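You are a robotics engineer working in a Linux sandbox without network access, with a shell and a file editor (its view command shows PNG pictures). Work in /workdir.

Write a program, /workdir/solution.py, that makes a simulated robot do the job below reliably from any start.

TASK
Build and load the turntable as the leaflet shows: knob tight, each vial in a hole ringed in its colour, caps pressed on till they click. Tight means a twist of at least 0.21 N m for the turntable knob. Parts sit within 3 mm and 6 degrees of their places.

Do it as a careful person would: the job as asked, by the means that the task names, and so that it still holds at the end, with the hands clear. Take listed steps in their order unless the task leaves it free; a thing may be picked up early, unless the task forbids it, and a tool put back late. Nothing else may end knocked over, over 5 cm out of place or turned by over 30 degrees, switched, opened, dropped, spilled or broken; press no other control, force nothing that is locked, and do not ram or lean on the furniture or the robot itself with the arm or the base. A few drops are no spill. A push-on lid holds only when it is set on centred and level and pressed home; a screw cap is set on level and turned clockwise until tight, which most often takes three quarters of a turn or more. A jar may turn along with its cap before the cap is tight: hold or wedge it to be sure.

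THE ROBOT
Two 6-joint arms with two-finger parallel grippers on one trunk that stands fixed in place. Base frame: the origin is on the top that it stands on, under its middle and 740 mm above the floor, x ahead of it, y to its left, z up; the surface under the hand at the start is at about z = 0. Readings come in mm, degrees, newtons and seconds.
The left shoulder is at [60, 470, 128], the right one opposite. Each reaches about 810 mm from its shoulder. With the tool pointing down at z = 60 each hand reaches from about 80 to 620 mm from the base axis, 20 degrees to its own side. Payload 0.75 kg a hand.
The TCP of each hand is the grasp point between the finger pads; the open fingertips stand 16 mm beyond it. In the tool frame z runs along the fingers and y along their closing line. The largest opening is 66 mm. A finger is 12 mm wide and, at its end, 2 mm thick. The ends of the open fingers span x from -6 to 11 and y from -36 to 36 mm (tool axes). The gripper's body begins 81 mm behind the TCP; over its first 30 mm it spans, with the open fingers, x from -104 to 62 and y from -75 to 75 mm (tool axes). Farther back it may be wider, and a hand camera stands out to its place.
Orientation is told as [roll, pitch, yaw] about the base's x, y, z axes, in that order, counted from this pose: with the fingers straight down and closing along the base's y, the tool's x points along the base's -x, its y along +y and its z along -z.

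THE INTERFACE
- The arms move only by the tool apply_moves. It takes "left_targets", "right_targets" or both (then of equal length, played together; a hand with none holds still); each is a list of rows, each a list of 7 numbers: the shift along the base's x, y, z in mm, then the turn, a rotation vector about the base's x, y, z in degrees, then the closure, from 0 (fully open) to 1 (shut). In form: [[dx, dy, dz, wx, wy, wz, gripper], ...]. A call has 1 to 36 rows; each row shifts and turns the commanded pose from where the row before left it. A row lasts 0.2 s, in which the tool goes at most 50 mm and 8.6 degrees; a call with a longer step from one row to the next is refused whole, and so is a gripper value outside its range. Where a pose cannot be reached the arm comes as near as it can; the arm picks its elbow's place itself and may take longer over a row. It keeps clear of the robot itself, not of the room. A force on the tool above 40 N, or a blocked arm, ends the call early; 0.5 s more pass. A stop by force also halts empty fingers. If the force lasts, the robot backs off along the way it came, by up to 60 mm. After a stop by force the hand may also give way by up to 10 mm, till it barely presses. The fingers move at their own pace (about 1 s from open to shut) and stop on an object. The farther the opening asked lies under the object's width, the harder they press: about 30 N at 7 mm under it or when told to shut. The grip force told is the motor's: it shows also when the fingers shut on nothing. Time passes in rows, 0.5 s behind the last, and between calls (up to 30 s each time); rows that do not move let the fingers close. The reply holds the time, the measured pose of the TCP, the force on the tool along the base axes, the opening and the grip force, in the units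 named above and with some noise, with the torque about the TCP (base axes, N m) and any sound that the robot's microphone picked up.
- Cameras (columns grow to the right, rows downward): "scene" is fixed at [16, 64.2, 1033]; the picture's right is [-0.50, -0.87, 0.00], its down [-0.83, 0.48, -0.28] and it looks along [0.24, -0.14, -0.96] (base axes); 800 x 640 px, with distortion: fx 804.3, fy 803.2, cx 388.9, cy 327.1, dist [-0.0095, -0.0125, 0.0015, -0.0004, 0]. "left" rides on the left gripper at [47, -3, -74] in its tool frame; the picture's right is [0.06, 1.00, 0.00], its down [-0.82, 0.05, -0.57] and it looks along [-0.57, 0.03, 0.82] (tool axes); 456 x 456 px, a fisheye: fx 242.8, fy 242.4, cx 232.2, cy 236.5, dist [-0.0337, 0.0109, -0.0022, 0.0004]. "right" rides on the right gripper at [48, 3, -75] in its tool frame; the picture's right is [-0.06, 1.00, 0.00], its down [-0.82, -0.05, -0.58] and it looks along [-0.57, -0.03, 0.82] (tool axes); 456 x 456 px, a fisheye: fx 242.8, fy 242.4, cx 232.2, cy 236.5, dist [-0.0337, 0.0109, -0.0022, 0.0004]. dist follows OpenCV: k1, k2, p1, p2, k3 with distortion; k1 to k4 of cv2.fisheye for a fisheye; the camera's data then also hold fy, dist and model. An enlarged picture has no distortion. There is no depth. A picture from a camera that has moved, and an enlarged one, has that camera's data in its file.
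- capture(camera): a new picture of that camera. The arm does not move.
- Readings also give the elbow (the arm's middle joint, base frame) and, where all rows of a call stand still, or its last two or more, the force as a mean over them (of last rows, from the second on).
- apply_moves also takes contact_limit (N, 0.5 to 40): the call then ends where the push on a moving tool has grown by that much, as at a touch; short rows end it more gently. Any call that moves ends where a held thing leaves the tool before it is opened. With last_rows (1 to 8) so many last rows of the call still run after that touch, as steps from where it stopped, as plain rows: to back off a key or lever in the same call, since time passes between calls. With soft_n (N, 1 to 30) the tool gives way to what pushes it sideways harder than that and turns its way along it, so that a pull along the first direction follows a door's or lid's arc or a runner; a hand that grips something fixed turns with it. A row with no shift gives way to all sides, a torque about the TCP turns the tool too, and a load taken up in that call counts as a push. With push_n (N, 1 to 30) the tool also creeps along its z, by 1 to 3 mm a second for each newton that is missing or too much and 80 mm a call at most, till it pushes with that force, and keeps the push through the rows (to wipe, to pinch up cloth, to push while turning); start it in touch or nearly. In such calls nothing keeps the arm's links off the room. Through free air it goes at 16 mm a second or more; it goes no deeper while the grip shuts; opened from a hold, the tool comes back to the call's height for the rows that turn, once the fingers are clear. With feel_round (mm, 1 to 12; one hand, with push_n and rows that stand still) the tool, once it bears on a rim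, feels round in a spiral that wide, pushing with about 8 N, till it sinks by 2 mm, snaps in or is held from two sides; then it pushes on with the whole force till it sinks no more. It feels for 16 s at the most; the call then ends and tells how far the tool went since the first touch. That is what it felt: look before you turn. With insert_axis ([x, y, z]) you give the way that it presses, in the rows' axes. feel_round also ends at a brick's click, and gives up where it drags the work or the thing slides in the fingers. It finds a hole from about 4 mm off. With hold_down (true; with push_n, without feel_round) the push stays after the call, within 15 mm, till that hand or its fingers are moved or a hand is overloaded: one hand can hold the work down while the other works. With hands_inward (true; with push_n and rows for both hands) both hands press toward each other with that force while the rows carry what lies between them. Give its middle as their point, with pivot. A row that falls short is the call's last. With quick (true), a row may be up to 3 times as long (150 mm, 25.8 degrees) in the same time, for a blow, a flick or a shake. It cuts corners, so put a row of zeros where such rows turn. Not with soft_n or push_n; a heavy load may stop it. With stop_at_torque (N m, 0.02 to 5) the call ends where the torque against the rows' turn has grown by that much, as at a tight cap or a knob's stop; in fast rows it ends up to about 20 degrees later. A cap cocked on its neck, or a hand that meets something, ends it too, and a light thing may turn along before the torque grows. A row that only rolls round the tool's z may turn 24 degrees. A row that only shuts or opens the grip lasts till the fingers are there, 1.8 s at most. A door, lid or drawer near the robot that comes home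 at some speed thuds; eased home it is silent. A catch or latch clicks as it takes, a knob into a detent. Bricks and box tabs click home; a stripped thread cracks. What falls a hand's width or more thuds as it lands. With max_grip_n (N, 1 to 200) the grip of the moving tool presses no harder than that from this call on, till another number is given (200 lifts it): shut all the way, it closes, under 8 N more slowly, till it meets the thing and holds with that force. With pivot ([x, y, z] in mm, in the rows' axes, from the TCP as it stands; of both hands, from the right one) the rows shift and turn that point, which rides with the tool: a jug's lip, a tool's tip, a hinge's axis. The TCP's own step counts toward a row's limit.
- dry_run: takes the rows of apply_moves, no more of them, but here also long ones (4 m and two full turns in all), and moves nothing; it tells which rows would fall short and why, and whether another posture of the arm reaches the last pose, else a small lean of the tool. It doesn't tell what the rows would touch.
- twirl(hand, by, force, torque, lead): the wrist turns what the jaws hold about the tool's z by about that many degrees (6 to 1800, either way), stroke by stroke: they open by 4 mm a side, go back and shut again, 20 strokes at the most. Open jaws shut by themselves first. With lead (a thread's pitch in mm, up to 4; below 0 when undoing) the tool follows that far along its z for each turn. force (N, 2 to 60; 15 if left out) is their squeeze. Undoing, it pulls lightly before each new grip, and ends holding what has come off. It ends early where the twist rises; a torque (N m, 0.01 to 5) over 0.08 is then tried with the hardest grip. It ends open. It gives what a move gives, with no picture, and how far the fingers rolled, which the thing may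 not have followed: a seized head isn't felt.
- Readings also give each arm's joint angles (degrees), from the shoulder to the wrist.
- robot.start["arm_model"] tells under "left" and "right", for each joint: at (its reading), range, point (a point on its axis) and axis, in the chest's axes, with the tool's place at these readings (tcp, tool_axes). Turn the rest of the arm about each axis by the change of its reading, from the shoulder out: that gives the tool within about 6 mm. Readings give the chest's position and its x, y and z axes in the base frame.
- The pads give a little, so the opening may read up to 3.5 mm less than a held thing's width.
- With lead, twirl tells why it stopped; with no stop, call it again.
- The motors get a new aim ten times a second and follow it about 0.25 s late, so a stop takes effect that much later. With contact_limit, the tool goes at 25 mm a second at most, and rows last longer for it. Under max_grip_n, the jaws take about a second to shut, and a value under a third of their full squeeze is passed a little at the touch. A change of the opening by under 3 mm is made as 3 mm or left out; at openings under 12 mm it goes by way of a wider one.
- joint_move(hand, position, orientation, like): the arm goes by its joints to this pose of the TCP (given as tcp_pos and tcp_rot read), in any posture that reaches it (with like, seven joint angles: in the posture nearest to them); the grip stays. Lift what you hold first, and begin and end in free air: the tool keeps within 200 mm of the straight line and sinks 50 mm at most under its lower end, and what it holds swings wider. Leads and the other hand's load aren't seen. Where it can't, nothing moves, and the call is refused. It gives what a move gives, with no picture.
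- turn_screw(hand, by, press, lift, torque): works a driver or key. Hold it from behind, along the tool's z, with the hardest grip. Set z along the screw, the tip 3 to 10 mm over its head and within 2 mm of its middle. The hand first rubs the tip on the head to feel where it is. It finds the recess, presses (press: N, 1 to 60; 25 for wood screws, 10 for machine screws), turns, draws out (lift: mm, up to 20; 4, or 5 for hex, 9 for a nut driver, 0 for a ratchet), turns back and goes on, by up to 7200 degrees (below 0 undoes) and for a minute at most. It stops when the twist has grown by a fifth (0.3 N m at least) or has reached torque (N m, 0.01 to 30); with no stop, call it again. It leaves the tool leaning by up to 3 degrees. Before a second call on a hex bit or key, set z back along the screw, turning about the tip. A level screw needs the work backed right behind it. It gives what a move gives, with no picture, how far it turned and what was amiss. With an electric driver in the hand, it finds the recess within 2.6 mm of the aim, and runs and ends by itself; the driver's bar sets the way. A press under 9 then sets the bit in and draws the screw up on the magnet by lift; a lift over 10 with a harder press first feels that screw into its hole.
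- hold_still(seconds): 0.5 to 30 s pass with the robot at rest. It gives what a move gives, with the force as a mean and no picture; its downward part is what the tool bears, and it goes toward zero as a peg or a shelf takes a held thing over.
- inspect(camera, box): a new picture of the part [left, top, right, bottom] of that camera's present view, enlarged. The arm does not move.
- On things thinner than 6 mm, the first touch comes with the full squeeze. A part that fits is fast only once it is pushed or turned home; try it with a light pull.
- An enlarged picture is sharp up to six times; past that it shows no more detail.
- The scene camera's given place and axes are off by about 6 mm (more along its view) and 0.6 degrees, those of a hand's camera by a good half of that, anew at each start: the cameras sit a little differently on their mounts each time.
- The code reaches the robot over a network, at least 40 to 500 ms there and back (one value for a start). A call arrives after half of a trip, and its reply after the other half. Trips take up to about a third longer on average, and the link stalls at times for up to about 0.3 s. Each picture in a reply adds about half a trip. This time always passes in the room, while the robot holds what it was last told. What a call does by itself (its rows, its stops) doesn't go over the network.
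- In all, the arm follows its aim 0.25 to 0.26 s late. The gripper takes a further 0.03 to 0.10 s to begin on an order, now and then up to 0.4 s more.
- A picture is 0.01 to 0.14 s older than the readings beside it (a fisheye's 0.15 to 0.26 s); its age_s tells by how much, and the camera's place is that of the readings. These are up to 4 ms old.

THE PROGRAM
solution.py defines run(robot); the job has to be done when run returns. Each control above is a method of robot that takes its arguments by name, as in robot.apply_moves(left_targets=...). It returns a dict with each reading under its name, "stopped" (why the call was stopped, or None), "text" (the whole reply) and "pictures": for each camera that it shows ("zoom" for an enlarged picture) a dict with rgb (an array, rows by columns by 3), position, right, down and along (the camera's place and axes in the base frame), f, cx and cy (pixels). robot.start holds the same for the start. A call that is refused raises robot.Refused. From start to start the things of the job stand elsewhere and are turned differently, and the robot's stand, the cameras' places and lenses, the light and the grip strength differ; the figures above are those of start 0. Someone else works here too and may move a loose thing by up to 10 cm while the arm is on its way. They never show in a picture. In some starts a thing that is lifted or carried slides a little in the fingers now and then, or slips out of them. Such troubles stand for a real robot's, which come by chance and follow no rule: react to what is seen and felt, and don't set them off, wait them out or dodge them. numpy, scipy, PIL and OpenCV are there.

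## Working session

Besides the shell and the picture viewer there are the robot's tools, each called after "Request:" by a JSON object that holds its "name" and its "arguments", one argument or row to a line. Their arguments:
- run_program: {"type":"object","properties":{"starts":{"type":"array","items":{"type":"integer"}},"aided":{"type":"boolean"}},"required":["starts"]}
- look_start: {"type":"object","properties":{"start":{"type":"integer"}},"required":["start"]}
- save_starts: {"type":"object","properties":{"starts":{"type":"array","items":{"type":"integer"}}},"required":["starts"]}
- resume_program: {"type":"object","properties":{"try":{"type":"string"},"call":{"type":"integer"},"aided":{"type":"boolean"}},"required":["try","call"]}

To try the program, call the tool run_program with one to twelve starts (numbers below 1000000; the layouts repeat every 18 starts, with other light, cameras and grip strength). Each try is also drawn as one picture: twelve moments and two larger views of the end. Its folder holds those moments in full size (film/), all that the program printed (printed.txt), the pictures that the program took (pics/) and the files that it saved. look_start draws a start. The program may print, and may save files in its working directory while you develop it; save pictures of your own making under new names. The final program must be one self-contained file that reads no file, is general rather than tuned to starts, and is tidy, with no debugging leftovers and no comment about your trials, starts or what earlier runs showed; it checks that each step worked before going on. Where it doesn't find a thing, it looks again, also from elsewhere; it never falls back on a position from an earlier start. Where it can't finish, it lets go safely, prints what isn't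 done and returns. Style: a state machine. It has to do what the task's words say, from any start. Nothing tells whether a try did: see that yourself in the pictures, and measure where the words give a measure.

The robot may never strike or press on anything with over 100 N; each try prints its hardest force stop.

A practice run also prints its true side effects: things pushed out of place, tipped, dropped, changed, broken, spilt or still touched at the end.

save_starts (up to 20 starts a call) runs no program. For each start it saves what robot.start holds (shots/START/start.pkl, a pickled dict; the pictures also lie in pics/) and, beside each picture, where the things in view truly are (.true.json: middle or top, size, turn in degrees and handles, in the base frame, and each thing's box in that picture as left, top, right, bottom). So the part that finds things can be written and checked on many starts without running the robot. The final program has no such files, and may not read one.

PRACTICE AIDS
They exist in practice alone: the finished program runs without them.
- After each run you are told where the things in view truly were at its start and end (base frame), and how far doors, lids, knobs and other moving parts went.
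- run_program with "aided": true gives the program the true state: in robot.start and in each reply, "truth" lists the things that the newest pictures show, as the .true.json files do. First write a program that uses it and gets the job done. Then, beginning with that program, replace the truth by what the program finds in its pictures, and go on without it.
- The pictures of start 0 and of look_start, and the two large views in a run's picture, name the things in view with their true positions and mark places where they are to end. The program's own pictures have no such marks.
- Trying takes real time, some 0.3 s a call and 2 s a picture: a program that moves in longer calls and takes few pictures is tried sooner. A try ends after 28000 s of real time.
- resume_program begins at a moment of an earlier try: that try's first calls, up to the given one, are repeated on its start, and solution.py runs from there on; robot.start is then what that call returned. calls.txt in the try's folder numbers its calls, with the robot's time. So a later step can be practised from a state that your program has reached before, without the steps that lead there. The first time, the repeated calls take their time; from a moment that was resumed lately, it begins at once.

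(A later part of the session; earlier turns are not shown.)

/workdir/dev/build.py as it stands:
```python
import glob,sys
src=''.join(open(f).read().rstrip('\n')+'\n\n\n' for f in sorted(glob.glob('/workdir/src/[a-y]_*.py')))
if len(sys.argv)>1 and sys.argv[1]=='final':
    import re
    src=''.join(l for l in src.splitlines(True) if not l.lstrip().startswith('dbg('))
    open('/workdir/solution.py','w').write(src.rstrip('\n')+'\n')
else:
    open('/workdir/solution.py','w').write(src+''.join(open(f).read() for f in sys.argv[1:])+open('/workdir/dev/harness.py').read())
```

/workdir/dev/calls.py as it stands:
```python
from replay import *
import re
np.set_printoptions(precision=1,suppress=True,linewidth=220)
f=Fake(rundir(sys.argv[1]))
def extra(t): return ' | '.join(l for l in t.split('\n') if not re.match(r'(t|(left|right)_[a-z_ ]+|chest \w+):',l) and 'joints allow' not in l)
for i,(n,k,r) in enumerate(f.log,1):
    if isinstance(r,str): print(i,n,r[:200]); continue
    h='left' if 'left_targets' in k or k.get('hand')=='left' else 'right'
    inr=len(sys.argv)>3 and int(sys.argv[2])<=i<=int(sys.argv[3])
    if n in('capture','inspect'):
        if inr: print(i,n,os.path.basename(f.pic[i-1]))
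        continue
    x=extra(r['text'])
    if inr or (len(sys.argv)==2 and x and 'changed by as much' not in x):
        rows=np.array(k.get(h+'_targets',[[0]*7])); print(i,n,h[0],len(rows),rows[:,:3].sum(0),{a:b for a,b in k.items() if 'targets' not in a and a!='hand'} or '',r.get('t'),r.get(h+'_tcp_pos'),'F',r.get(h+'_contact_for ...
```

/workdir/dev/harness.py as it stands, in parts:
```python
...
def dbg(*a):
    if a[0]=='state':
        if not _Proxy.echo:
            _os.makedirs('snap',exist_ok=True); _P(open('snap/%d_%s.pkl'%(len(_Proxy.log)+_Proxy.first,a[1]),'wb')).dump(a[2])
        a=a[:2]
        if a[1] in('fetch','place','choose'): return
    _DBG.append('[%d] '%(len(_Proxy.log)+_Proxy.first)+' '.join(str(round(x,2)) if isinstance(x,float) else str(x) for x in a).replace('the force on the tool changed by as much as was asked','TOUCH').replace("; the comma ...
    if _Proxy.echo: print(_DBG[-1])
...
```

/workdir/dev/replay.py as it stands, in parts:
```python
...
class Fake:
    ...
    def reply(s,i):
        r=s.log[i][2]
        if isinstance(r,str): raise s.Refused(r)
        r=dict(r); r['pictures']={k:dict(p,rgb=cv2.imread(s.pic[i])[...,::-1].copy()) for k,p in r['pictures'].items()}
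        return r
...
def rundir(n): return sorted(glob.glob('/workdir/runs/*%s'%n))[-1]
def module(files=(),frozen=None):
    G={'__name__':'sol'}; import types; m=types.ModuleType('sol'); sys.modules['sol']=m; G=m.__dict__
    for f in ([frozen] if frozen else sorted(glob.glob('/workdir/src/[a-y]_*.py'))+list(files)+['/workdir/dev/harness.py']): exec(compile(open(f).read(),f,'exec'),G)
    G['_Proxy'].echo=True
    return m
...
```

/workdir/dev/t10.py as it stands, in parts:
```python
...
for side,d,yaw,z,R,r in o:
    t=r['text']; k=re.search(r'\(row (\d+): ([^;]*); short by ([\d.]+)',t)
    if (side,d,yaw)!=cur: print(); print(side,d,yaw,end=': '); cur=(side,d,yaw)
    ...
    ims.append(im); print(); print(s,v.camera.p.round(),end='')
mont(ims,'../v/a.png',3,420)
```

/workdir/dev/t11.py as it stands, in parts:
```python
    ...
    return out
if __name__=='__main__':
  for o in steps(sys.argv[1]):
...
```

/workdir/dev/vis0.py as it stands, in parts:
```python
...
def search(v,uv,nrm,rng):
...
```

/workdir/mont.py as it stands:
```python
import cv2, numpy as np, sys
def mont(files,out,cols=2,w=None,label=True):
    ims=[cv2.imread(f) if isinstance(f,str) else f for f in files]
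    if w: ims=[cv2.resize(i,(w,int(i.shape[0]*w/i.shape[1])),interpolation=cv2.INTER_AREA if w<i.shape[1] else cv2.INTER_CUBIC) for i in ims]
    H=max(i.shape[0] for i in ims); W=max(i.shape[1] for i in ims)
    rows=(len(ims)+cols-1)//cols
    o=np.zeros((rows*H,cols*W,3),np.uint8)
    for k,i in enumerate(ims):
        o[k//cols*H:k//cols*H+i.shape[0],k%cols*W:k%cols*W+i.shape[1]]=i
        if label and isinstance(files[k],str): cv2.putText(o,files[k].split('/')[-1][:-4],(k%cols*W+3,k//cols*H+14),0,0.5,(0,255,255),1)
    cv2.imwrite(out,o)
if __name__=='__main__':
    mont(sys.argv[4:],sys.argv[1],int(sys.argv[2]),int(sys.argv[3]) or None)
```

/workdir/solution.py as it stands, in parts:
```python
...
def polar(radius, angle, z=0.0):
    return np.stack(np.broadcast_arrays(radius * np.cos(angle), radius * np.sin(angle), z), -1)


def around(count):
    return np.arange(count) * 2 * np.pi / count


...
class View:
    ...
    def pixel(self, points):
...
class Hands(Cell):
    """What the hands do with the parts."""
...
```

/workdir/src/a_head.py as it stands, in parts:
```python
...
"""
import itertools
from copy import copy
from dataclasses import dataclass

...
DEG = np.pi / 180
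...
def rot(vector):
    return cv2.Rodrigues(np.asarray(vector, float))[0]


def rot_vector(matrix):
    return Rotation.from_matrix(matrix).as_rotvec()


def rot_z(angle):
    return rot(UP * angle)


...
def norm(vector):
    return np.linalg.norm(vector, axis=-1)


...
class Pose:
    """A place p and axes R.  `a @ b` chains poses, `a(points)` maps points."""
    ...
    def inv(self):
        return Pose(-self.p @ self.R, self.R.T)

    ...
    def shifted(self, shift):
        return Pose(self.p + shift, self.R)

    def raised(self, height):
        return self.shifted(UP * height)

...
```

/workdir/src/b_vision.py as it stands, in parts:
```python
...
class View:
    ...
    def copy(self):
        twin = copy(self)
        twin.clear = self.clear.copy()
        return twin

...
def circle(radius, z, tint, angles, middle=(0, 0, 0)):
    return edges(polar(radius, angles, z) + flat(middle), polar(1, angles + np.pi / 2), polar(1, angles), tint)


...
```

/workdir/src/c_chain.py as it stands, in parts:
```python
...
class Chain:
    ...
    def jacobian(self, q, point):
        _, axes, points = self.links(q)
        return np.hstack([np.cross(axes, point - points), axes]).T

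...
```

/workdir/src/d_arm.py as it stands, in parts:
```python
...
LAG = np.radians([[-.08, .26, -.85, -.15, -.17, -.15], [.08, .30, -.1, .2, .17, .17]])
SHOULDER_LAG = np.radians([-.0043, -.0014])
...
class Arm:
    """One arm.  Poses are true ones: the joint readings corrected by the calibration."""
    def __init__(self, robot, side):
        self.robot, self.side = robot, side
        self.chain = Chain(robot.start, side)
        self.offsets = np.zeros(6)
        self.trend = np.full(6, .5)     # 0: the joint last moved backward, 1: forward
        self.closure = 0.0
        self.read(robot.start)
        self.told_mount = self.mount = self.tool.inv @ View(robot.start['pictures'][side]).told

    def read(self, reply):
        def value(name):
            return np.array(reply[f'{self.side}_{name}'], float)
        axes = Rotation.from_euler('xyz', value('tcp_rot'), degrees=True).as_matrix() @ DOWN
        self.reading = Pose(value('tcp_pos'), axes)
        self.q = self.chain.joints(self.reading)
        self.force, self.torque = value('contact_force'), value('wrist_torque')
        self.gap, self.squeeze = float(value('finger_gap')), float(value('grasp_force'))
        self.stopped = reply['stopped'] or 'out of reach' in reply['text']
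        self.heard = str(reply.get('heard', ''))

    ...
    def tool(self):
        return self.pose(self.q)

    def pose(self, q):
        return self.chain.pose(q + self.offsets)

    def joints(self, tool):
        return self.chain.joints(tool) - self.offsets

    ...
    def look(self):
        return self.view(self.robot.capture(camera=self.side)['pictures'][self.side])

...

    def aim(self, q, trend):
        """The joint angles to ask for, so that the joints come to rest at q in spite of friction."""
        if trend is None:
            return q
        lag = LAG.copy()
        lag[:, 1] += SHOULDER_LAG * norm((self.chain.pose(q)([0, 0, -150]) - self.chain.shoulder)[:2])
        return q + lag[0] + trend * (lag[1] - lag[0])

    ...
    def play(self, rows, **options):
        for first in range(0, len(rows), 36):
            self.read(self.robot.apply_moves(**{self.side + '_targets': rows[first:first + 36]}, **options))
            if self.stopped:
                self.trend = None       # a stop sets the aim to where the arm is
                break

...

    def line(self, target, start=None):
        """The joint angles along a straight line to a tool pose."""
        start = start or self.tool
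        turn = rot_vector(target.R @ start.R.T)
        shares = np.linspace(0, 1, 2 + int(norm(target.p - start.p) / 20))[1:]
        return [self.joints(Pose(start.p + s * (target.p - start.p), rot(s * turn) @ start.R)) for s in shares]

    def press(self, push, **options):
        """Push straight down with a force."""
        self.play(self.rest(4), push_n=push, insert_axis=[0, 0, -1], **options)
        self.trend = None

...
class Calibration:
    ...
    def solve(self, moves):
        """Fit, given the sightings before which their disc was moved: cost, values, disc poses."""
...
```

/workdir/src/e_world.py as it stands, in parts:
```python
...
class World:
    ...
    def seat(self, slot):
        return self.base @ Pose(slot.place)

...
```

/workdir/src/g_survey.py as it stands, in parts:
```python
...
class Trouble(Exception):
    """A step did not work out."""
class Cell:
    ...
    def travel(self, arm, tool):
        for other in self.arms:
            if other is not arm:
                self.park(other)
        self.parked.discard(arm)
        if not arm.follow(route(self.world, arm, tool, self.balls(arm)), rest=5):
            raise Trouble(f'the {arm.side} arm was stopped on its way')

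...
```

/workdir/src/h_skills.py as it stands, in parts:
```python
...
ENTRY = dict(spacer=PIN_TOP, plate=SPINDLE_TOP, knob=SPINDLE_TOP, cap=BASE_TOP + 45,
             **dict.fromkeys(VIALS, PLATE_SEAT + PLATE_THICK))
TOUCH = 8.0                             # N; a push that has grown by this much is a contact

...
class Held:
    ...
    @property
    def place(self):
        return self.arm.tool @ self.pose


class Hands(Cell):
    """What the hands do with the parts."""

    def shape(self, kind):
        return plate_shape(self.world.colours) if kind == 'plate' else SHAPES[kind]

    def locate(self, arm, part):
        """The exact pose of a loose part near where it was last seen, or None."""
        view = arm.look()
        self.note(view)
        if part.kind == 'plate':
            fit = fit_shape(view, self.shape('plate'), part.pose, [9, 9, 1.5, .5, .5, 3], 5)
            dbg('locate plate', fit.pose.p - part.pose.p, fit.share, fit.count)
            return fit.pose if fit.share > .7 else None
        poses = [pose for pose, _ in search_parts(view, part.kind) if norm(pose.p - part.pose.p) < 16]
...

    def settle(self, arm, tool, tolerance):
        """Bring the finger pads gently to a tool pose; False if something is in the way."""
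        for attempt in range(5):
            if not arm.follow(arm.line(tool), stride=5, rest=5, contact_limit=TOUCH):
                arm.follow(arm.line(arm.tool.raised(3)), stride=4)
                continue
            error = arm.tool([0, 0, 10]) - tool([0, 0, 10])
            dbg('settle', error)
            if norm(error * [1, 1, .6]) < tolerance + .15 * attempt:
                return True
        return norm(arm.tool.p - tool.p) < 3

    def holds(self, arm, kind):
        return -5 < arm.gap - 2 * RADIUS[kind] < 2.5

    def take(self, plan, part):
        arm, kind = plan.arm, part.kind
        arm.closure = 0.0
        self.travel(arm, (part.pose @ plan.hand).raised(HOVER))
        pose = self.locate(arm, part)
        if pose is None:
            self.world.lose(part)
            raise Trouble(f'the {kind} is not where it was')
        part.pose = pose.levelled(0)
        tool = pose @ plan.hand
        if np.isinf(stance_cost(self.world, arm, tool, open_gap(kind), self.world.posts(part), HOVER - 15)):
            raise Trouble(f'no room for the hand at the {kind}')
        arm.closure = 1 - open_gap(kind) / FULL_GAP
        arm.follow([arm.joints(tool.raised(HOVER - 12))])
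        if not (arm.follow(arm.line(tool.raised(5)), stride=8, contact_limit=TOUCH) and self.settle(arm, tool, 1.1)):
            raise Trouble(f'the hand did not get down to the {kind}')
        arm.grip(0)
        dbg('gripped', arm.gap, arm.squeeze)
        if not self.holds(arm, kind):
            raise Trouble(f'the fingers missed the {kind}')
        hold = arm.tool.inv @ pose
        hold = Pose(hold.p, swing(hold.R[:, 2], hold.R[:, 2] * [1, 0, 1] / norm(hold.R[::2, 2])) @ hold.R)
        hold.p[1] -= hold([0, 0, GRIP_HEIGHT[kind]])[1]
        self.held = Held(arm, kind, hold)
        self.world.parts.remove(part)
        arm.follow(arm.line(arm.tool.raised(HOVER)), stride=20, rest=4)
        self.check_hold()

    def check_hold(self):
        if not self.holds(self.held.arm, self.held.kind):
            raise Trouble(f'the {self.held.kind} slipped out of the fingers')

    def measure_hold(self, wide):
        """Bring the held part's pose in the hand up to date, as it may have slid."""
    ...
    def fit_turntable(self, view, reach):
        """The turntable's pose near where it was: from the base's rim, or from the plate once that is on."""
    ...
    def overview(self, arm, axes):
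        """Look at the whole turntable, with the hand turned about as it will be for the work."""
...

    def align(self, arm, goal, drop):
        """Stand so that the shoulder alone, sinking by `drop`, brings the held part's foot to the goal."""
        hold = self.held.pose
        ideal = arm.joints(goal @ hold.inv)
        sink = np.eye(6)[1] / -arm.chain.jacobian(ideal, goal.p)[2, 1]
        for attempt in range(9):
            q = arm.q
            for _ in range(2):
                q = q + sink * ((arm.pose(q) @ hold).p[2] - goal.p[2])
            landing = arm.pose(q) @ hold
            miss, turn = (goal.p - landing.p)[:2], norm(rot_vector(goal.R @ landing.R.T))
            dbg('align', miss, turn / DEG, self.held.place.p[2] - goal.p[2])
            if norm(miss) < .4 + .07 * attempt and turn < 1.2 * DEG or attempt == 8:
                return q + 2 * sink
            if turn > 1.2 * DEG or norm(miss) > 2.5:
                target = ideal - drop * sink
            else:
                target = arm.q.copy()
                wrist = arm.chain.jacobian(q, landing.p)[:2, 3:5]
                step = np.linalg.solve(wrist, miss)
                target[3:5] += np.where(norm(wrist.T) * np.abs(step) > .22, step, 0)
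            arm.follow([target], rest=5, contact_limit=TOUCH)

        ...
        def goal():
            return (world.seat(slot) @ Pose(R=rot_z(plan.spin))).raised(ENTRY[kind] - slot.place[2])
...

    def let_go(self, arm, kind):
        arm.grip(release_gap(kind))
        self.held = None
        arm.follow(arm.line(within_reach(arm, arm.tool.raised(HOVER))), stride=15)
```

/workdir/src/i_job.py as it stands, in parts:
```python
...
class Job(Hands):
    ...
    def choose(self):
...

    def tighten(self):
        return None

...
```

Request:
{"name": "run_program", "arguments": {
  "starts": [3,0]
}}

```text
start 3: the program ran to its end; ended at 400 s after 170 calls; force stops 0; side effects: tt knob is still touched; picture: runs/014_start3/film.png
truly, at the start (base frame, mm): turntable base middle [281.0, -23.0, 35.0], turned -88.0 degrees; brass spacer middle [222.0, 181.0, 8.0], turned -58.0 degrees; brass spacer middle [-13.0, 128.0, 8.0], turned 43.0 degrees; brass spacer middle [269.0, 99.0, 8.0], turned 136.0 degrees; hole plate middle [352.0, 225.0, 9.0], turned 7.0 degrees; blue banded vial middle [233.0, -186.0, 23.0], turned 134.0 degrees; orange banded vial middle [154.0, 149.0, 23.0], turned -12.0 degrees; green banded vial middle [93.0, -155.0, 23.0], turned -8.0 degrees; orange banded vial middle [366.0, -326.0, 23.0], turned 25.0 degrees; green banded vial middle [418.0, -90.0, 23.0], turned -116.0 degrees; blue banded vial middle [142.0, -138.0, 23.0], turned 133.0 degrees; turntable knob middle [95.0, 284.0, 8.0], turned 117.0 degrees; snap cap middle [544.0, -183.0, 6.0], turned 23.0 degrees; snap cap middle [416.0, 14.0, 6.0], turned -166.0 degrees; snap cap middle [312.0, -321.0, 6.0], turned 160.0 degrees; snap cap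 middle [50.0, -104.0, 6.0], turned 61.0 degrees
truly, at the end (base frame, mm): turntable base middle [280.0, -21.0, 35.0], turned -90.0 degrees; hole plate middle [280.0, -21.0, 49.0], turned -90.0 degrees; blue banded vial middle [233.0, -186.0, 23.0], turned 134.0 degrees; orange banded vial middle [154.0, 149.0, 23.0], turned -12.0 degrees; green banded vial middle [93.0, -155.0, 23.0], turned -8.0 degrees; orange banded vial middle [366.0, -326.0, 23.0], turned 25.0 degrees; green banded vial middle [418.0, -90.0, 23.0], turned -116.0 degrees; blue banded vial middle [142.0, -138.0, 23.0], turned 133.0 degrees; turntable knob middle [281.0, -24.0, 76.0], turned 127.0 degrees; snap cap middle [544.0, -183.0, 6.0], turned 23.0 degrees; snap cap middle [416.0, 14.0, 6.0], turned -166.0 degrees; snap cap middle [312.0, -321.0, 6.0], turned 160.0 degrees; snap cap middle [50.0, -104.0, 6.0], turned 61.0 degrees; snap cap middle [116.0, -22.0, 6.0], turned -152.0 degrees; snap cap middle [79.0, -305.0, 6.0], turned 9.0 degrees; vial holder middle [360.0, -205.0, 8.0], turned -90.0 degrees
calls 170 real 191

start 0: the program ran to its end; ended at 145 s after 66 calls; force stops 0; side effects: none; picture: runs/014_start0/film.png
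truly, at the start (base frame, mm): turntable base middle [352.0, -14.0, 35.0], turned -102.0 degrees; brass spacer middle [212.0, 227.0, 8.0], turned -121.0 degrees; brass spacer middle [219.0, 154.0, 8.0], turned -11.0 degrees; brass spacer middle [89.0, -3.0, 8.0], turned -9.0 degrees; hole plate middle [357.0, 211.0, 9.0], turned 168.0 degrees; blue banded vial middle [481.0, -348.0, 23.0], turned -125.0 degrees; orange banded vial middle [186.0, -111.0, 23.0], turned -65.0 degrees; green banded vial middle [99.0, -313.0, 23.0], turned 150.0 degrees; orange banded vial middle [187.0, -183.0, 23.0], turned 112.0 degrees; green banded vial middle [255.0, -219.0, 23.0], turned 102.0 degrees; blue banded vial middle [203.0, -375.0, 23.0], turned 137.0 degrees; turntable knob middle [211.0, 77.0, 8.0], turned 159.0 degrees; snap cap middle [224.0, -268.0, 6.0], turned -34.0 degrees; snap cap middle [143.0, -297.0, 6.0], turned -138.0 degrees; snap cap middle [322.0, -450.0, 6.0], turned -2.0 degrees; snap cap middle [63.0, -65.0, 6.0], turned -33.0 degrees
truly, at the end (base frame, mm): turntable base middle [352.0, -14.0, 35.0], turned -102.0 degrees; brass spacer middle [212.0, 227.0, 8.0], turned -121.0 degrees; brass spacer middle [219.0, 154.0, 8.0], turned -11.0 degrees; brass spacer middle [89.0, -3.0, 8.0], turned -9.0 degrees; hole plate middle [357.0, 211.0, 9.0], turned 168.0 degrees; blue banded vial middle [481.0, -348.0, 23.0], turned -125.0 degrees; green banded vial middle [99.0, -313.0, 23.0], turned 150.0 degrees; green banded vial middle [255.0, -219.0, 23.0], turned 102.0 degrees; blue banded vial middle [203.0, -375.0, 23.0], turned 137.0 degrees; turntable knob middle [211.0, 77.0, 8.0], turned 159.0 degrees; snap cap middle [224.0, -268.0, 6.0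], turned -34.0 degrees; snap cap middle [322.0, -450.0, 6.0], turned -2.0 degrees; snap cap middle [63.0, -65.0, 6.0], turned -33.0 degrees; snap cap middle [277.0, -432.0, 6.0], turned -18.0 degrees; black indicator electrode middle [321.0, 460.0, 56.0], turned -90.0 degrees; gas inlet tube middle [321.0, 420.0, 54.0], turned -90.0 degrees
the hand did not get down to the spacer
calls 66 real 70
```

```bash
cd /workdir && cut -c1-140 runs/014_start3/dbg.txt; cat runs/014_start0/dbg.txt; cd dev;  python3 calls.py 014_start0 62 66 | cut -c1-300
```

```text
[0] state survey
[65] cal 27.78 [-0.4  0.1  0.3  1.1  0.1  2.6] [-0.4  0.0  0.1  0.2  1.3  2.4] {'spacer': 3, 'knob': 1, 'cap': 5, 'blue': 2, 'green': 2, 'or
[65] == spacer 1 left 0.0 0.11 [269.7  97.1  -0.0]
[69] locate spacer [0.1 0.3 0.9] 0.77 88
[72] settle [-0.7 -1.4 -0.5]
[73] settle [-1.7 -0.2  0.5]
[74] settle [ 0.4 -0.2 -0.5]
[75] gripped 12.2 33.1
[78] turntable [0.3 1.5 1.3] [ 0.0  0.2 -0.1] 0.98 133
[81] hold [0.1 0.3 0.5] [-0.1  0.5  0.0] 1.0 53
[81] turntable [-0.6 -1.1  0.5] [ 0.0  0.0 -0.2] 0.93 95
[81] align [-0.1 -2.3] 2.03 14.94
[82] align [-0.4 -1.1] 0.31 5.5
[83] align [-0.2  1.6] 0.39 8.36
[84] align [-1.1  1.0] 0.28 11.95
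[85] align [0.5 0.3] 0.74 16.47
[86] entry [ 1.3  1.5 28.0] False [0.3 1.2 0.7]
[87] lower [ 1.5  0.9 27.4] stopped in row 5: TOUCH [-2.6  5.7 -1.1] 
[88] feel [ 1.7 -1.9 -2.8] False [-7.8  6.9  9.6] 
[90] == spacer 2 left 0.0 0.18 [222.1 180.6  -0.0]
[93] locate spacer [0.2 0.2 1.3] 0.74 88
[96] settle [-1.1 -0.6  0.3]
[97] settle [-0.3  0.8 -0.9]
[98] gripped 12.8 32.8
[101] turntable [-1.5  3.0  1.5] [-0.0  0.0 -1.6] 0.96 133
[104] hold [-0.2  0.2  0.1] [-0.1  0.4  0.0] 1.0 56
[104] turntable [ 0.0 -0.3 -0.2] [-0.0 -0.0  0.0] 1.0 77
[104] align [ 1.5 -3.4] 1.91 13.93
[105] align [-0.8 -0.2] 0.22 10.21
[106] align [0.0 0.8] 0.32 10.32
[107] align [ 0.1 -0.7] 0.37 10.43
[108] align [-0.4  0.3] 0.22 10.79
[109] entry [-0.0 -0.6 17.1] False [-2.3  4.2 -0.1]
[110] lower [-0.4  0.7  0.3] stopped in row 9: TOUCH [-0.6  2.4 -0.1] 
[112] == spacer 3 left 0.0 0.09 [-15.7 129.7   0.0]
[116] locate spacer [0.5 0.2 2.4] 0.77 88
[119] settle [ 1.0  0.8 -1.3]
[120] settle [ 0.9 -0.6 -0.6]
[121] gripped 12.8 33.1
[124] turntable [0.4 0.6 1.3] [-0.1  0.1  0.2] 0.99 133
[127] hold [-0.4  0.3  1.8] [-0.2 -0.3  0.0] 0.95 55
[127] turntable [ 0.1 -0.8  0.2] [-0.1  0.2 -0.2] 0.98 90
[127] align [ 0.3 -1.3] 1.56 13.99
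[128] align [ 1.5 -0.1] 0.37 8.19
[129] align [-0.2 -1.3] 0.25 8.53
[130] align [-0.1 -0.4] 0.34 8.12
[131] entry [ 1.1 -0.2 22.5] False [ 0.5 -0.9  1.6]
[132] lower [-0.4  0.8  0.2] stopped in row 11: TOUCH [ 0.4 -2.3  1.8] 
[134] == hole plate left 0.0 0.2 [350.1 225.1   0.0]
[136] turntable [0.5 0.7 1.6] [ 0.1  0.2 -0.0] 0.98 141
[138] locate plate [-0.1 -0.5  0.3] 0.96 245
[141] settle [ 0.1  1.5 -1.5]
[142] settle [ 0.0 -0.2  0.0]
[143] gripped 29.2 33.4
[146] hold [0.0 0.3 0.0] [ 0.5 -0.0 -0.0] 0.96 171
[146] align [ 1.6 -0.8] 1.0 11.84
[147] align [-0.3  0.1] 0.65 10.12
[148] entry [-0.4 -0.3 28.3] False [ 0.8  0.0 -0.1]
[149] lower [-0.2  1.1  0.5] stopped in row 14: TOUCH [ 0.4 -0.5  0.5] 
[151] == knob left 0.0 0.0 [ 94.0 280.6   0.0]
[154] locate knob [0.1 0.4 2.0] 0.61 80
[157] settle [ 0.6  0.8 -1.0]
[158] settle [ 0.2 -0.8  0.3]
[159] gripped 30.6 33.3
[162] turntable [ 0.4 -0.7  1.6] [-0.2  0.1 -0.2] 0.96 247
[165] hold [-1.0  0.3  0.8] [-0.1  1.3  0.0] 0.69 71
[165] turntable [-0.5 -0.2  0.5] [ 0.1  0.1 -0.0] 0.88 193
[165] align [ 1.9 -2.4] 2.57 13.67
[166] align [-0.8  0.7] 0.08 8.47
[167] align [ 0.4 -0.6] 0.47 8.59
[168] align [0.1 0.3] 0.27 8.58
[169] entry [ 0.1  1.4 11.9] False [-1.5  1.9  5.1]
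[170] lower [-1.7  3.6  9.2] stopped in row 7: TOUCH [-1.7  2.0  0.3] 
[170] state tighten
[0] state survey
[60] cal 34.48 [-1.3 -0.3 -0.1  3.7 -2.3  0.0] [-0.3 -0.3  0.4 -0.5 -2.5  0.2] {'spacer': 3, 'knob': 1, 'cap': 6, 'blue': 2, 'green': 2, 'orange': 2}
[60] == spacer 1 right 19.0 0.92 [229.3 150.6  -0.0]
[64] locate spacer [-0.4 -0.3  1.0] 0.76 88
[66] state recover
62 apply_moves r 28 [-290.9  512.2 -209.4]  141.8 [217.2, 145.0, 62.2] F [-1.1, -6.0, -0.6] 66.0 
63 capture 081_right.png
64 inspect 082_zoom.png
65 apply_moves r 4 [  8.7   0.9 -11.4]  144.1 [225.9, 146.6, 51.3] F [-1.6, -5.3, 0.5] 30.0 
66 apply_moves r 9 [ -6.2  -1.4 -33.3] {'contact_limit': 8.0} 145.3 [225.3, 145.2, 36.3] F [-1.4, -5.4, -0.8] 30.0 stopped in row 2 (right hand): the force on the tool changed by as much as was asked; the commanded pose now lies on the row's line, as far along as the tool got
```

```bash
cd /workdir/dev && cat > t12.py <<'E'
from replay import *
import re
m=module(); np.set_printoptions(precision=2,suppress=True,linewidth=200)
def track(d):
    f=Fake(d); arms={s:m.Arm(f,s) for s in('left','right')}; cmd={s:a.reading for s,a in arms.items()}; out=[]; ok={s:True for s in arms}
    for i,(n,k,r) in enumerate(f.log,1):
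        if n in('capture','inspect','dry_run') or isinstance(r,str): continue
        for s,a in arms.items():
            rows=k.get(s+'_targets'); q0=a.q; a.read(r)
            if rows is None:
                if k.get('hand')==s: ok[s]=False
                continue
            c0=p=cmd[s]; st=r['stopped'] or ''; N=int(re.search(r'row (\d+)',st)[1]) if st else len(rows); u=None
            for row in rows[:N]:
                p=m.Pose(p.p+row[:3],m.rot(np.radians(row[3:6]))@p.R)
                if m.norm(np.array(row[:3]))>1e-6: u=np.array(row[:3])/m.norm(np.array(row[:3]))
            was=ok[s]
            if 'push_n' in k or 'out of reach' in r['text']: ok[s]=False
            if 'measured one' in st: p=a.reading; ok[s]=True
            elif st and u is not None: p=m.Pose(p.p+u*(u@(a.reading.p-p.p)),p.R)
            cmd[s]=p
            if was and ok[s] and not st:
                out.append(dict(i=i,s=s,q0=np.degrees(q0),q1=np.degrees(a.q),c0=np.degrees(a.chain.joints(c0)),c1=np.degrees(a.chain.joints(p)),n=len(rows),grip=len(rows)==1,F=a.force,d=d,r=m.norm((a.chain.pose(a.q)([0,0,-150])-a.chain.shoulder)[:2])))
    return out
if __name__=='__main__':
    O=sum((track(d) for d in sorted(glob.glob('../runs/01[0234]_*'))),[])
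    W,H=420,260; im=np.full((2*H,3*W,3),255,np.uint8)
    for j in range(6):
        ox,oy=(j%3)*W+W//2,(j//3)*H+H//2; sx,sy=130,150
        for g in np.arange(-1.5,1.6,.5): cv2.line(im,(int(ox+g*sx),oy-120),(int(ox+g*sx),oy+120),(0,0,0) if g==0 else (220,220,220))
        for g in (-.5,0,.5): cv2.line(im,(ox-200,int(oy-g*sy)),(ox+200,int(oy-g*sy)),(0,0,0) if g==0 else (220,220,220))
        cv2.putText(im,'j%d'%j,(ox-200,oy-105),0,.6,(0,0,0))
        for o in O:
            if abs(o['c1'][j]-o['c0'][j])<.04 and not o['grip']:
                cv2.circle(im,(int(ox+(o['c1'][j]-o['q0'][j])*sx),int(oy-(o['q1'][j]-o['q0'][j])*sy)),3,(0,0,255) if o['s']=='left' else (255,0,0),-1)
    cv2.imwrite('../v/a.png',im)
E
python3 t12.py
```

```text
(no output)
```

View /workdir/v/a.png

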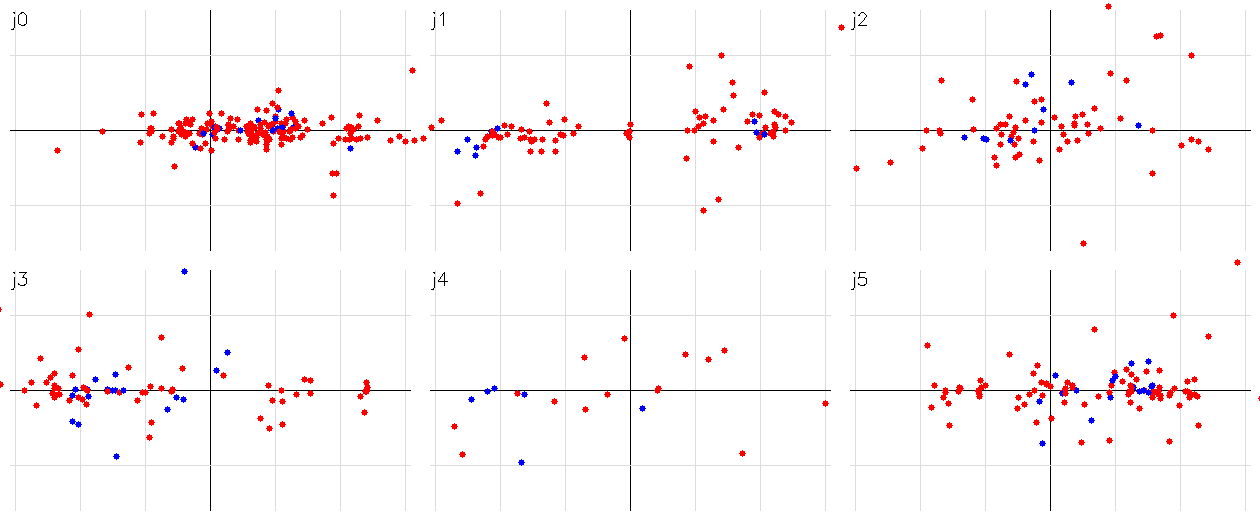

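```bash
cd /workdir && python3 - <<'E'
def sub(f,a,b):
    s=open(f).read(); assert a in s,(f,a); open(f,'w').write(s.replace(a,b))
def between(f,a,b,new):
    s=open(f).read(); i=s.index(a); j=s.index(b,i) if b else len(s); open(f,'w').write(s[:i]+new+s[j:])
sub('src/a_head.py','import itertools\n','import itertools\nimport re\n')
sub('src/d_arm.py',"self.trend = np.full(6, .5)     # 0: the joint last moved backward, 1: forward","self.lag = LAG.mean(0)")
between('src/d_arm.py','    def aim(self','    def line(self','''    def lags(self, q):
        lags = LAG.copy()
        lags[:, 1] += SHOULDER_LAG * norm((self.chain.pose(q)([0, 0, -150]) - self.chain.shoulder)[:2])
        return lags

    def rows(self, path, stride, slack):
        """Rows that lead through the joint angles of a path in spite of friction, and the lag after them."""
        q, lag, rows = self.q, self.lag, []
        for target in path:
            start = q + lag
            lag = np.where(np.abs(target - q) > slack, np.choose(target > q, self.lags(target)), lag)
            q, count = target, 1
            while True:
                poses = [self.chain.pose(a) for a in np.linspace(start, q + lag, count + 1)]
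                steps = np.array([np.r_[b.p - a.p, rot_vector(b.R @ a.R.T) / DEG] for a, b in zip(poses, poses[1:])])
                excess = max(norm(steps[:, :3]).max() / stride, norm(steps[:, 3:]).max() / 8.4)
                if excess <= 1 and norm(q + lag - start) < 30 * DEG * count:
                    break
                count = max(count + 1, int(count * excess))
            rows += [[*map(float, step), self.closure] for step in steps]
        return rows, lag

    def play(self, rows, **options):
        """Play rows: the number of those that were begun."""
        for first in range(0, len(rows), 36):
            self.read(self.robot.apply_moves(**{self.side + '_targets': rows[first:first + 36]}, **options))
            if self.stopped:
                row = re.search(r'row (\\d+)', self.stopped)
                return first + (int(row[1]) if row else 1)
        return len(rows)

    def rest(self, count):
        return [[0.0] * 6 + [self.closure]] * count

    def follow(self, path, stride=45.0, rest=3, slack=.02 * DEG, **options):
        """Move through a list of joint angles.  False if the move was stopped.

        A joint that has less than `slack` to go is not helped over its friction.
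        """
        aim = self.chain.pose(self.q + self.lag)
        rows, self.lag = self.rows(path, stride, slack)
        played = rows[:self.play(rows + self.rest(rest), **options)]
        if "on the row's line" in self.stopped:
            for row in np.array(played):
                aim = Pose(aim.p + row[:3], rot(row[3:6] * DEG) @ aim.R)
            way = row[:3] / (norm(row[:3]) + 1e-9)
            aim = aim.shifted(way * (way @ (self.reading.p - aim.p)))
            self.lag = np.clip(self.chain.joints(aim) - self.q, -2 * DEG, 2 * DEG)
        elif self.stopped:
            self.lag = np.zeros(6)
        return not self.stopped

''')
sub('src/d_arm.py',"self.stopped = reply['stopped'] or 'out of reach' in reply['text']","self.stopped = reply['stopped'] or ('out of reach' if 'out of reach' in reply['text'] else '')")
sub('src/d_arm.py',"""        self.trend = None
""","""        self.lag = np.zeros(6) if self.stopped else self.lags(self.q).mean(0) + [0, DEG, 0, 0, 0, 0]
""")
sub('src/h_skills.py','TOUCH = 8.0 ','TOUCH = 11.0')
between('src/h_skills.py','    def settle(','    def holds(','''    def approach(self, arm, tool):
        """Move gently along a line.  A stop may come from the joints' friction; only one that repeats is a touch."""
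        for _ in range(4):
            before = arm.tool.p
            if arm.follow(arm.line(tool), stride=6, rest=5, contact_limit=TOUCH):
                return True
            dbg('touch', arm.tool.p - tool.p, arm.force)
            if norm(arm.tool.p - before) < 1 and norm(arm.tool.p - tool.p) > 3:
                break
        return norm(arm.tool.p - tool.p) < 3

    def settle(self, arm, tool, tolerance):
        """Bring the finger pads to a tool pose; False if something is in the way."""
        for attempt in range(6):
            if not self.approach(arm, tool):
                return False
            error = arm.tool([0, 0, 10]) - tool([0, 0, 10])
            dbg('settle', error)
            if norm(error * [1, 1, .6]) < tolerance + .15 * attempt:
                break
        return True

''')
sub('src/h_skills.py',"arm.follow(arm.line(tool.raised(5)), stride=8, contact_limit=TOUCH) and","self.approach(arm, tool.raised(5)) and")
between('src/h_skills.py','    def align(','    def let_go(','''    def align(self, arm, goal):
        """Stand so that the shoulder alone brings the held part's foot down through the goal: the angles there."""
        hold = self.held.pose
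        ideal = arm.joints(goal @ hold.inv)
        sink = np.eye(6)[1] / -arm.chain.jacobian(ideal, goal.p)[2, 1]
        for attempt in range(10):
            q, height = arm.q, self.held.place.p[2] - goal.p[2]
            for _ in range(2):
                q = q + sink * ((arm.pose(q) @ hold).p[2] - goal.p[2])
            landing = arm.pose(q) @ hold
            miss, turn = (goal.p - landing.p)[:2], norm(rot_vector(goal.R @ landing.R.T))
            dbg('align', miss, turn / DEG, height)
            if norm(miss) < .4 + .06 * attempt and turn < 1.3 * DEG and height < 7:
                break
            if turn > 1.3 * DEG or norm(miss) > 3 or height < 1:
                target = ideal - 8 * sink
            else:
                target = arm.q + sink * (height - 4.5) * (height >= 7)
                wrist = arm.chain.jacobian(q, landing.p)[:2, 3:5]
                step = np.linalg.solve(wrist, miss)
                target[3:5] += np.where(norm(wrist.T) * np.abs(step) > .22, step, 0)
            arm.follow([target], rest=5)
        return q + 3 * sink

    def entry(self, plan, slot):
        """The pose in which the part begins to be guided into its place."""
        return (self.world.seat(slot) @ Pose(R=rot_z(plan.spin))).raised(ENTRY[slot.kind] - slot.place[2])

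    def offer(self, plan, slot):
        """Carry the held part over its place, and measure both."""
        arm = plan.arm
        self.travel(arm, (self.entry(plan, slot) @ self.held.pose.inv).raised(15))
        self.check_hold()
        wide = arm.look()
        self.measure_hold(wide)
        if slot.kind != 'plate':
            fit = self.fit_turntable(wide, 2)
            if fit.share > .6 and fit.count > 50:
                self.world.base = fit.pose

    def foot(self, slot):
        """Where the held part stands, counted from its place."""
        return self.world.seat(slot).inv(self.held.place.p)

    def set_down(self, plan, slot, push=4.0):
        """Lower the held part into its place until it bears on something: where its foot is then."""
        arm = plan.arm
        arm.follow([self.align(arm, self.entry(plan, slot))], stride=3, contact_limit=TOUCH + 3)
        dbg('entry', self.foot(slot), arm.stopped, arm.force)
        return self.bear(slot, push)

    def bear(self, slot, push, **options):
        arm = self.held.arm
        arm.press(push, **options)
        dbg('bear', self.foot(slot), arm.stopped, arm.force, arm.heard)
        self.check_hold()
        return self.foot(slot)

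''')
between('src/i_job.py','    def place(self','    def tighten(','''    def place(self):
        slot, plan = self.slot, self.plan
        if slot.kind != 'plate':
            self.overview(plan.arm, (self.entry(plan, slot) @ self.held.pose.inv).R)
        for _ in range(4):
            self.offer(plan, slot)
            foot = self.set_down(plan, slot)
            if slot.kind == 'cap':
                return self.press_cap
            if slot.kind == 'knob' and norm(foot[:2]) < 1:
                return self.tighten
            if foot[2] < 3.5:
                self.let_go(plan.arm, slot.kind)
                slot.filled = True
                return self.choose
        raise Trouble(f'the {slot.name} does not go in')

''')
E
python3 dev/build.py
```

```text
(no output)
```

Request:
{"name": "run_program", "arguments": {
  "starts": [3,0]
}}

```text
start 3: the program ran to its end; ended at 242 s after 110 calls; force stops 0; side effects: tt spacer2 is still touched; picture: runs/015_start3/film.png
truly, at the start (base frame, mm): turntable base middle [281.0, -23.0, 35.0], turned -88.0 degrees; brass spacer middle [222.0, 181.0, 8.0], turned -58.0 degrees; brass spacer middle [-13.0, 128.0, 8.0], turned 43.0 degrees; brass spacer middle [269.0, 99.0, 8.0], turned 136.0 degrees; hole plate middle [352.0, 225.0, 9.0], turned 7.0 degrees; blue banded vial middle [233.0, -186.0, 23.0], turned 134.0 degrees; orange banded vial middle [154.0, 149.0, 23.0], turned -12.0 degrees; green banded vial middle [93.0, -155.0, 23.0], turned -8.0 degrees; orange banded vial middle [366.0, -326.0, 23.0], turned 25.0 degrees; green banded vial middle [418.0, -90.0, 23.0], turned -116.0 degrees; blue banded vial middle [142.0, -138.0, 23.0], turned 133.0 degrees; turntable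 knob middle [95.0, 284.0, 8.0], turned 117.0 degrees; snap cap middle [544.0, -183.0, 6.0], turned 23.0 degrees; snap cap middle [416.0, 14.0, 6.0], turned -166.0 degrees; snap cap middle [312.0, -321.0, 6.0], turned 160.0 degrees; snap cap middle [50.0, -104.0, 6.0], turned 61.0 degrees
truly, at the end (base frame, mm): turntable base middle [281.0, -23.0, 35.0], turned -88.0 degrees; brass spacer middle [-13.0, 128.0, 8.0], turned 43.0 degrees; brass spacer middle [270.0, -56.0, 47.0], turned 100.0 degrees; hole plate middle [352.0, 225.0, 9.0], turned 7.0 degrees; blue banded vial middle [233.0, -186.0, 23.0], turned 134.0 degrees; orange banded vial middle [154.0, 149.0, 23.0], turned -12.0 degrees; green banded vial middle [93.0, -155.0, 23.0], turned -8.0 degrees; orange banded vial middle [366.0, -326.0, 23.0], turned 25.0 degrees; green banded vial middle [418.0, -90.0, 23.0], turned -116.0 degrees; blue banded vial middle [142.0, -138.0, 23.0], turned 133.0 degrees; turntable knob middle [95.0, 284.0, 8.0], turned 117.0 degrees; snap cap middle [544.0, -183.0, 6.0], turned 23.0 degrees; snap cap middle [416.0, 14.0, 6.0], turned -166.0 degrees; snap cap middle [312.0, -321.0, 6.0], turned 160.0 degrees; snap cap middle [50.0, -104.0, 6.0], turned 61.0 degrees; snap cap middle [116.0, -22.0, 6.0], turned -152.0 degrees
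the spacer 1 does not go in
calls 110 real 101

start 0: the program ran to its end; ended at 199 s after 100 calls; force stops 0; side effects: tt spacer1 is still touched; picture: runs/015_start0/film.png
truly, at the start (base frame, mm): turntable base middle [352.0, -14.0, 35.0], turned -102.0 degrees; brass spacer middle [212.0, 227.0, 8.0], turned -121.0 degrees; brass spacer middle [219.0, 154.0, 8.0], turned -11.0 degrees; brass spacer middle [89.0, -3.0, 8.0], turned -9.0 degrees; hole plate middle [357.0, 211.0, 9.0], turned 168.0 degrees; blue banded vial middle [481.0, -348.0, 23.0], turned -125.0 degrees; orange banded vial middle [186.0, -111.0, 23.0], turned -65.0 degrees; green banded vial middle [99.0, -313.0, 23.0], turned 150.0 degrees; orange banded vial middle [187.0, -183.0, 23.0], turned 112.0 degrees; green banded vial middle [255.0, -219.0, 23.0], turned 102.0 degrees; blue banded vial middle [203.0, -375.0, 23.0], turned 137.0 degrees; turntable knob middle [211.0, 77.0, 8.0], turned 159.0 degrees; snap cap middle [224.0, -268.0, 6.0], turned -34.0 degrees; snap cap middle [143.0, -297.0, 6.0], turned -138.0 degrees; snap cap middle [322.0, -450.0, 6.0], turned -2.0 degrees; snap cap middle [63.0, -65.0, 6.0], turned -33.0 degrees
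truly, at the end (base frame, mm): turntable base middle [352.0, -15.0, 35.0], turned -102.0 degrees; brass spacer middle [212.0, 227.0, 8.0], turned -121.0 degrees; brass spacer middle [334.0, -42.0, 54.0], turned -22.0 degrees; brass spacer middle [89.0, -3.0, 8.0], turned -9.0 degrees; hole plate middle [357.0, 211.0, 9.0], turned 168.0 degrees; blue banded vial middle [481.0, -348.0, 23.0], turned -125.0 degrees; orange banded vial middle [186.0, -111.0, 23.0], turned -65.0 degrees; green banded vial middle [99.0, -313.0, 23.0], turned 150.0 degrees; orange banded vial middle [187.0, -183.0, 23.0], turned 112.0 degrees; green banded vial middle [255.0, -219.0, 23.0], turned 102.0 degrees; blue banded vial middle [203.0, -375.0, 23.0], turned 137.0 degrees; turntable knob middle [211.0, 77.0, 8.0], turned 159.0 degrees; snap cap middle [224.0, -268.0, 6.0], turned -34.0 degrees; snap cap middle [143.0, -297.0, 6.0], turned -138.0 degrees; snap cap middle [322.0, -450.0, 6.0], turned -2.0 degrees; snap cap middle [63.0, -65.0, 6.0], turned -33.0 degrees
the spacer 1 does not go in
calls 100 real 88
```

```bash
cd /workdir && cut -c1-140 runs/015_start3/dbg.txt | tail -42; grep -E "entry|bear" runs/015_start0/dbg.txt; cd dev;  python3 calls.py 015_start0 74 82 | cut -c1-300
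```

```text
[0] state survey
[65] cal 27.92 [-0.4  0.1  0.3  1.1  0.1  2.5] [-0.4 -0.0  0.2  0.2  1.3  2.6] {'spacer': 3, 'knob': 1, 'cap': 5, 'blue': 2, 'green': 2, 'or
[65] == spacer 1 left 0.0 0.11 [268.8  96.6  -0.0]
[69] locate spacer [0.1 0.3 1.0] 0.78 88
[72] settle [-1.5 -1.6 -0.0]
[73] settle [-0.2  0.6 -1.5]
[74] gripped 12.2 33.4
[77] turntable [0.4 1.3 1.5] [ 0.0  0.2 -0.1] 0.96 133
[80] hold [0.0 0.4 0.2] [ 0.1  0.6 -0.0] 0.89 54
[80] turntable [-0.3 -1.1  0.1] [ 0.1  0.0 -0.3] 0.95 92
[80] align [ 0.8 -1.4] 1.79 17.05
[81] align [ 0.3 -0.1] 0.27 5.53
[82] entry [-0.2 -1.6 22.7]  [ 0.2 -2.8  1.9]
[83] bear [-0.5 -1.0 21.7]  [-0.5  2.5  1.4] 
[86] hold [0.0 0.0 0.1] [ 0.1 -0.1 -0.0] 0.98 53
[86] turntable [0.4 0.2 0.1] [ 0.1 -0.0 -0.0] 0.99 93
[86] align [ 0.6 -4.0] 1.39 10.35
[87] align [-0.8 -0.7] 0.21 8.89
[88] align [0.9 0.6] 0.42 4.82
[89] align [-0.3  0.1] 0.26 4.2
[90] entry [-0.2 -0.4 21.5]  [-1.3  2.6 -0.3]
[91] bear [-0.2  0.6 13.1]  [-0.5  0.6  1.8] 
[94] hold [ 0.0  0.0 -0.0] [-0.0  0.0  0.0] 0.94 54
[94] turntable [-0.1 -0.0 -0.0] [ 0.0  0.0 -0.1] 0.96 92
[94] align [ 0.9 -1.7] 1.61 13.85
[95] align [-1.1 -1.3] 0.16 6.9
[96] align [-0.2 -0.5] 0.24 7.61
[97] align [1.8 0.5] 0.87 2.54
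[98] align [-0.6 -0.9] 0.28 1.52
[99] align [0.9 0.5] 0.76 -0.07
[100] align [-0.9  0.1] 0.02 10.59
[101] align [-0.2  0.6] 0.18 6.52
[102] entry [ 0.5  1.0 23.2]  [-1.3  4.7  0.6]
[103] bear [-0.3  0.4 18.2]  [-0.3  1.6  2.3] 
[106] hold [ 0.0 -0.0 -0.0] [-0.0 -0.0 -0.0] 0.91 54
[106] turntable [ 0.1 -0.1 -0.0] [0.0 0.0 0.0] 0.95 92
[106] align [ 0.3 -1.3] 1.18 17.53
[107] align [-0.2  1.1] 0.86 2.37
[108] align [ 0.3 -0.0] 1.05 1.98
[109] entry [ 0.8 -0.6 22.4]  [-1.5  4.7  0.1]
[110] bear [ 0.3 -0.2 15.2]  [ 0.4 -0.7  1.1] 
[110] state recover
[76] entry [ 1.0  1.3 19.9]  [1.2 0.4 1.5]
[77] bear [ 0.7  1.1 10.3]  [1.2 1.0 1.1] 
[83] entry [ 0.7  1.9 22.6]  [-0.1  1.3  2.6]
[84] bear [ 0.6  1.2 18.3]  [-0.3  2.0  1.3] 
[92] entry [-0.5 -0.2 23.9]  [-0.6  0.4  2.8]
[93] bear [-0.4 -0.3 23.2]  [-2.6 -3.3  6.1] 
[99] entry [-0.1 -0.4 23.3]  [-2.5 -3.4  3.7]
[100] bear [ 0.1 -0.5 23.0]  [-4.1 -5.0  7.3] 
74 apply_moves r 6 [  0.9  -0.2 -19.4]  160.9 [337.9, -46.8, 74.5] F [-0.7, 0.0, 0.7] 12.8 
75 apply_moves r 6 [-1.2 -1.7 -6.7]  162.7 [337.1, -47.9, 67.7] F [0.6, 0.3, 0.7] 12.8 
76 apply_moves r 6 [-0.5 -0.7 -6.8] {'contact_limit': 14.0} 164.6 [335.9, -49.1, 59.8] F [1.2, 0.4, 1.5] 12.8 
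77 apply_moves r 4 [0. 0. 0.] {'push_n': 4.0, 'insert_axis': [0, 0, -1]} 166.1 [336.3, -49.0, 50.2] F [1.2, 1.0, 1.1] 12.8 
78 apply_moves r 7 [ 1.8  2.9 45.8]  168.2 [335.6, -49.0, 75.4] F [0.1, 0.7, -2.1] 12.8 
79 capture 101_right.png
80 inspect 102_zoom.png
81 apply_moves r 6 [ -0.3  -1.4 -19.9]  170.6 [337.1, -46.2, 74.8] F [0.3, 0.7, 0.5] 12.8 
82 apply_moves r 6 [-0.5 -2.2 -7. ]  172.5 [337.0, -48.0, 67.7] F [-0.8, 0.2, 0.7] 12.8 
```

```bash
cd /workdir/dev && cat lib.py | head -30; cat > t13.py <<'E'
from replay import *
ims=[]
for r in ('015_start0','015_start3'):
    d=rundir(r); m=module(frozen=d+'/solution.py'); zs=[]
    oz=m.Arm.zoom
    def z(a,*k): v=oz(a,*k); zs.append(v); return v
    m.Arm.zoom=z; of=m.Hands.offer; n=[0]
    def offer(c,plan,slot):
        of(c,plan,slot); v=zs[-1]; n[0]+=1
        if n[0]>2: return
        im=np.uint8(np.clip(v.image*1.6,0,255))[...,::-1].copy(); im=cv2.resize(im,None,fx=1.5,fy=1.5)
        def ring(pose,r,zz,col):
            for u in v.pixel(pose(m.polar(r,m.around(24),zz))): cv2.circle(im,tuple(int(x) for x in (u+.5)*1.5-.5),1,col,-1)
        s=c.world.seat(slot); ring(s,3,0,(0,255,0)); ring(s,3,21,(0,255,0)); ring(s,1,24,(0,0,255)); ring(c.held.place,3.5,16,(255,255,0)); ring(c.held.place,7,0,(255,255,0)); ring(c.held.place,7,16,(255,255,0))
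        ims.append(im[40:520,160:520])
    m.Hands.offer=offer
    play(m,d)
mont(ims,'../v/a.png',4,360)
E
python3 t13.py
```

```text
import glob,pickle,sys,time
for f in sorted(glob.glob('/workdir/src/[a-y]_*.py')): exec(compile(open(f).read(),f,'exec'))
np.set_printoptions(precision=2,suppress=True,linewidth=220,sign=' ',floatmode='fixed')
def load(n=''):
    d=sorted(glob.glob('/workdir/runs/*%s*'%n))[-1] if not n.startswith('/') else n
    return pickle.load(open(d+'/log.pkl','rb'))
def overlay(view,items=(),sc=2,mask=True):
    im=np.clip(view.image[...,::-1],0,255).astype(np.uint8)
    im=cv2.resize(im,None,fx=sc,fy=sc,interpolation=cv2.INTER_CUBIC)
    if mask:
        cs,_=cv2.findContours(cv2.resize(view.clear,None,fx=sc,fy=sc,interpolation=cv2.INTER_NEAREST),cv2.RETR_LIST,cv2.CHAIN_APPROX_SIMPLE); cv2.drawContours(im,cs,-1,(0,200,200),1)
    for shape,pose in items:
        rows=shape(pose.inv(view.camera.p)); fin=max(1.5,.3*view.scale(pose.p))
        t,n,seen,found=find_edges(view,rows,pose,fin); u=view.pixel(pose(rows[:,:3])); ok=found&(np.abs(((t-u)*n).sum(1))<.55*fin)
        for p,s,o in zip((u+.5)*sc-.5,seen,ok):
            if s: cv2.circle(im,(int(p[0]*16),int(p[1]*16)),20,(0,255,0) if o else (255,0,255),-1,cv2.LINE_AA,4)
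    return im
sys.path.insert(0,'/workdir')
from mont import mont
import json
def loadpic(f):
    p=json.load(open(f+'.json')); p['rgb']=cv2.imread(f+'.png')[...,::-1].copy(); return p
the spacer 1 does not go in
calls 100 real 8
the spacer 1 does not go in
calls 110 real 9
```

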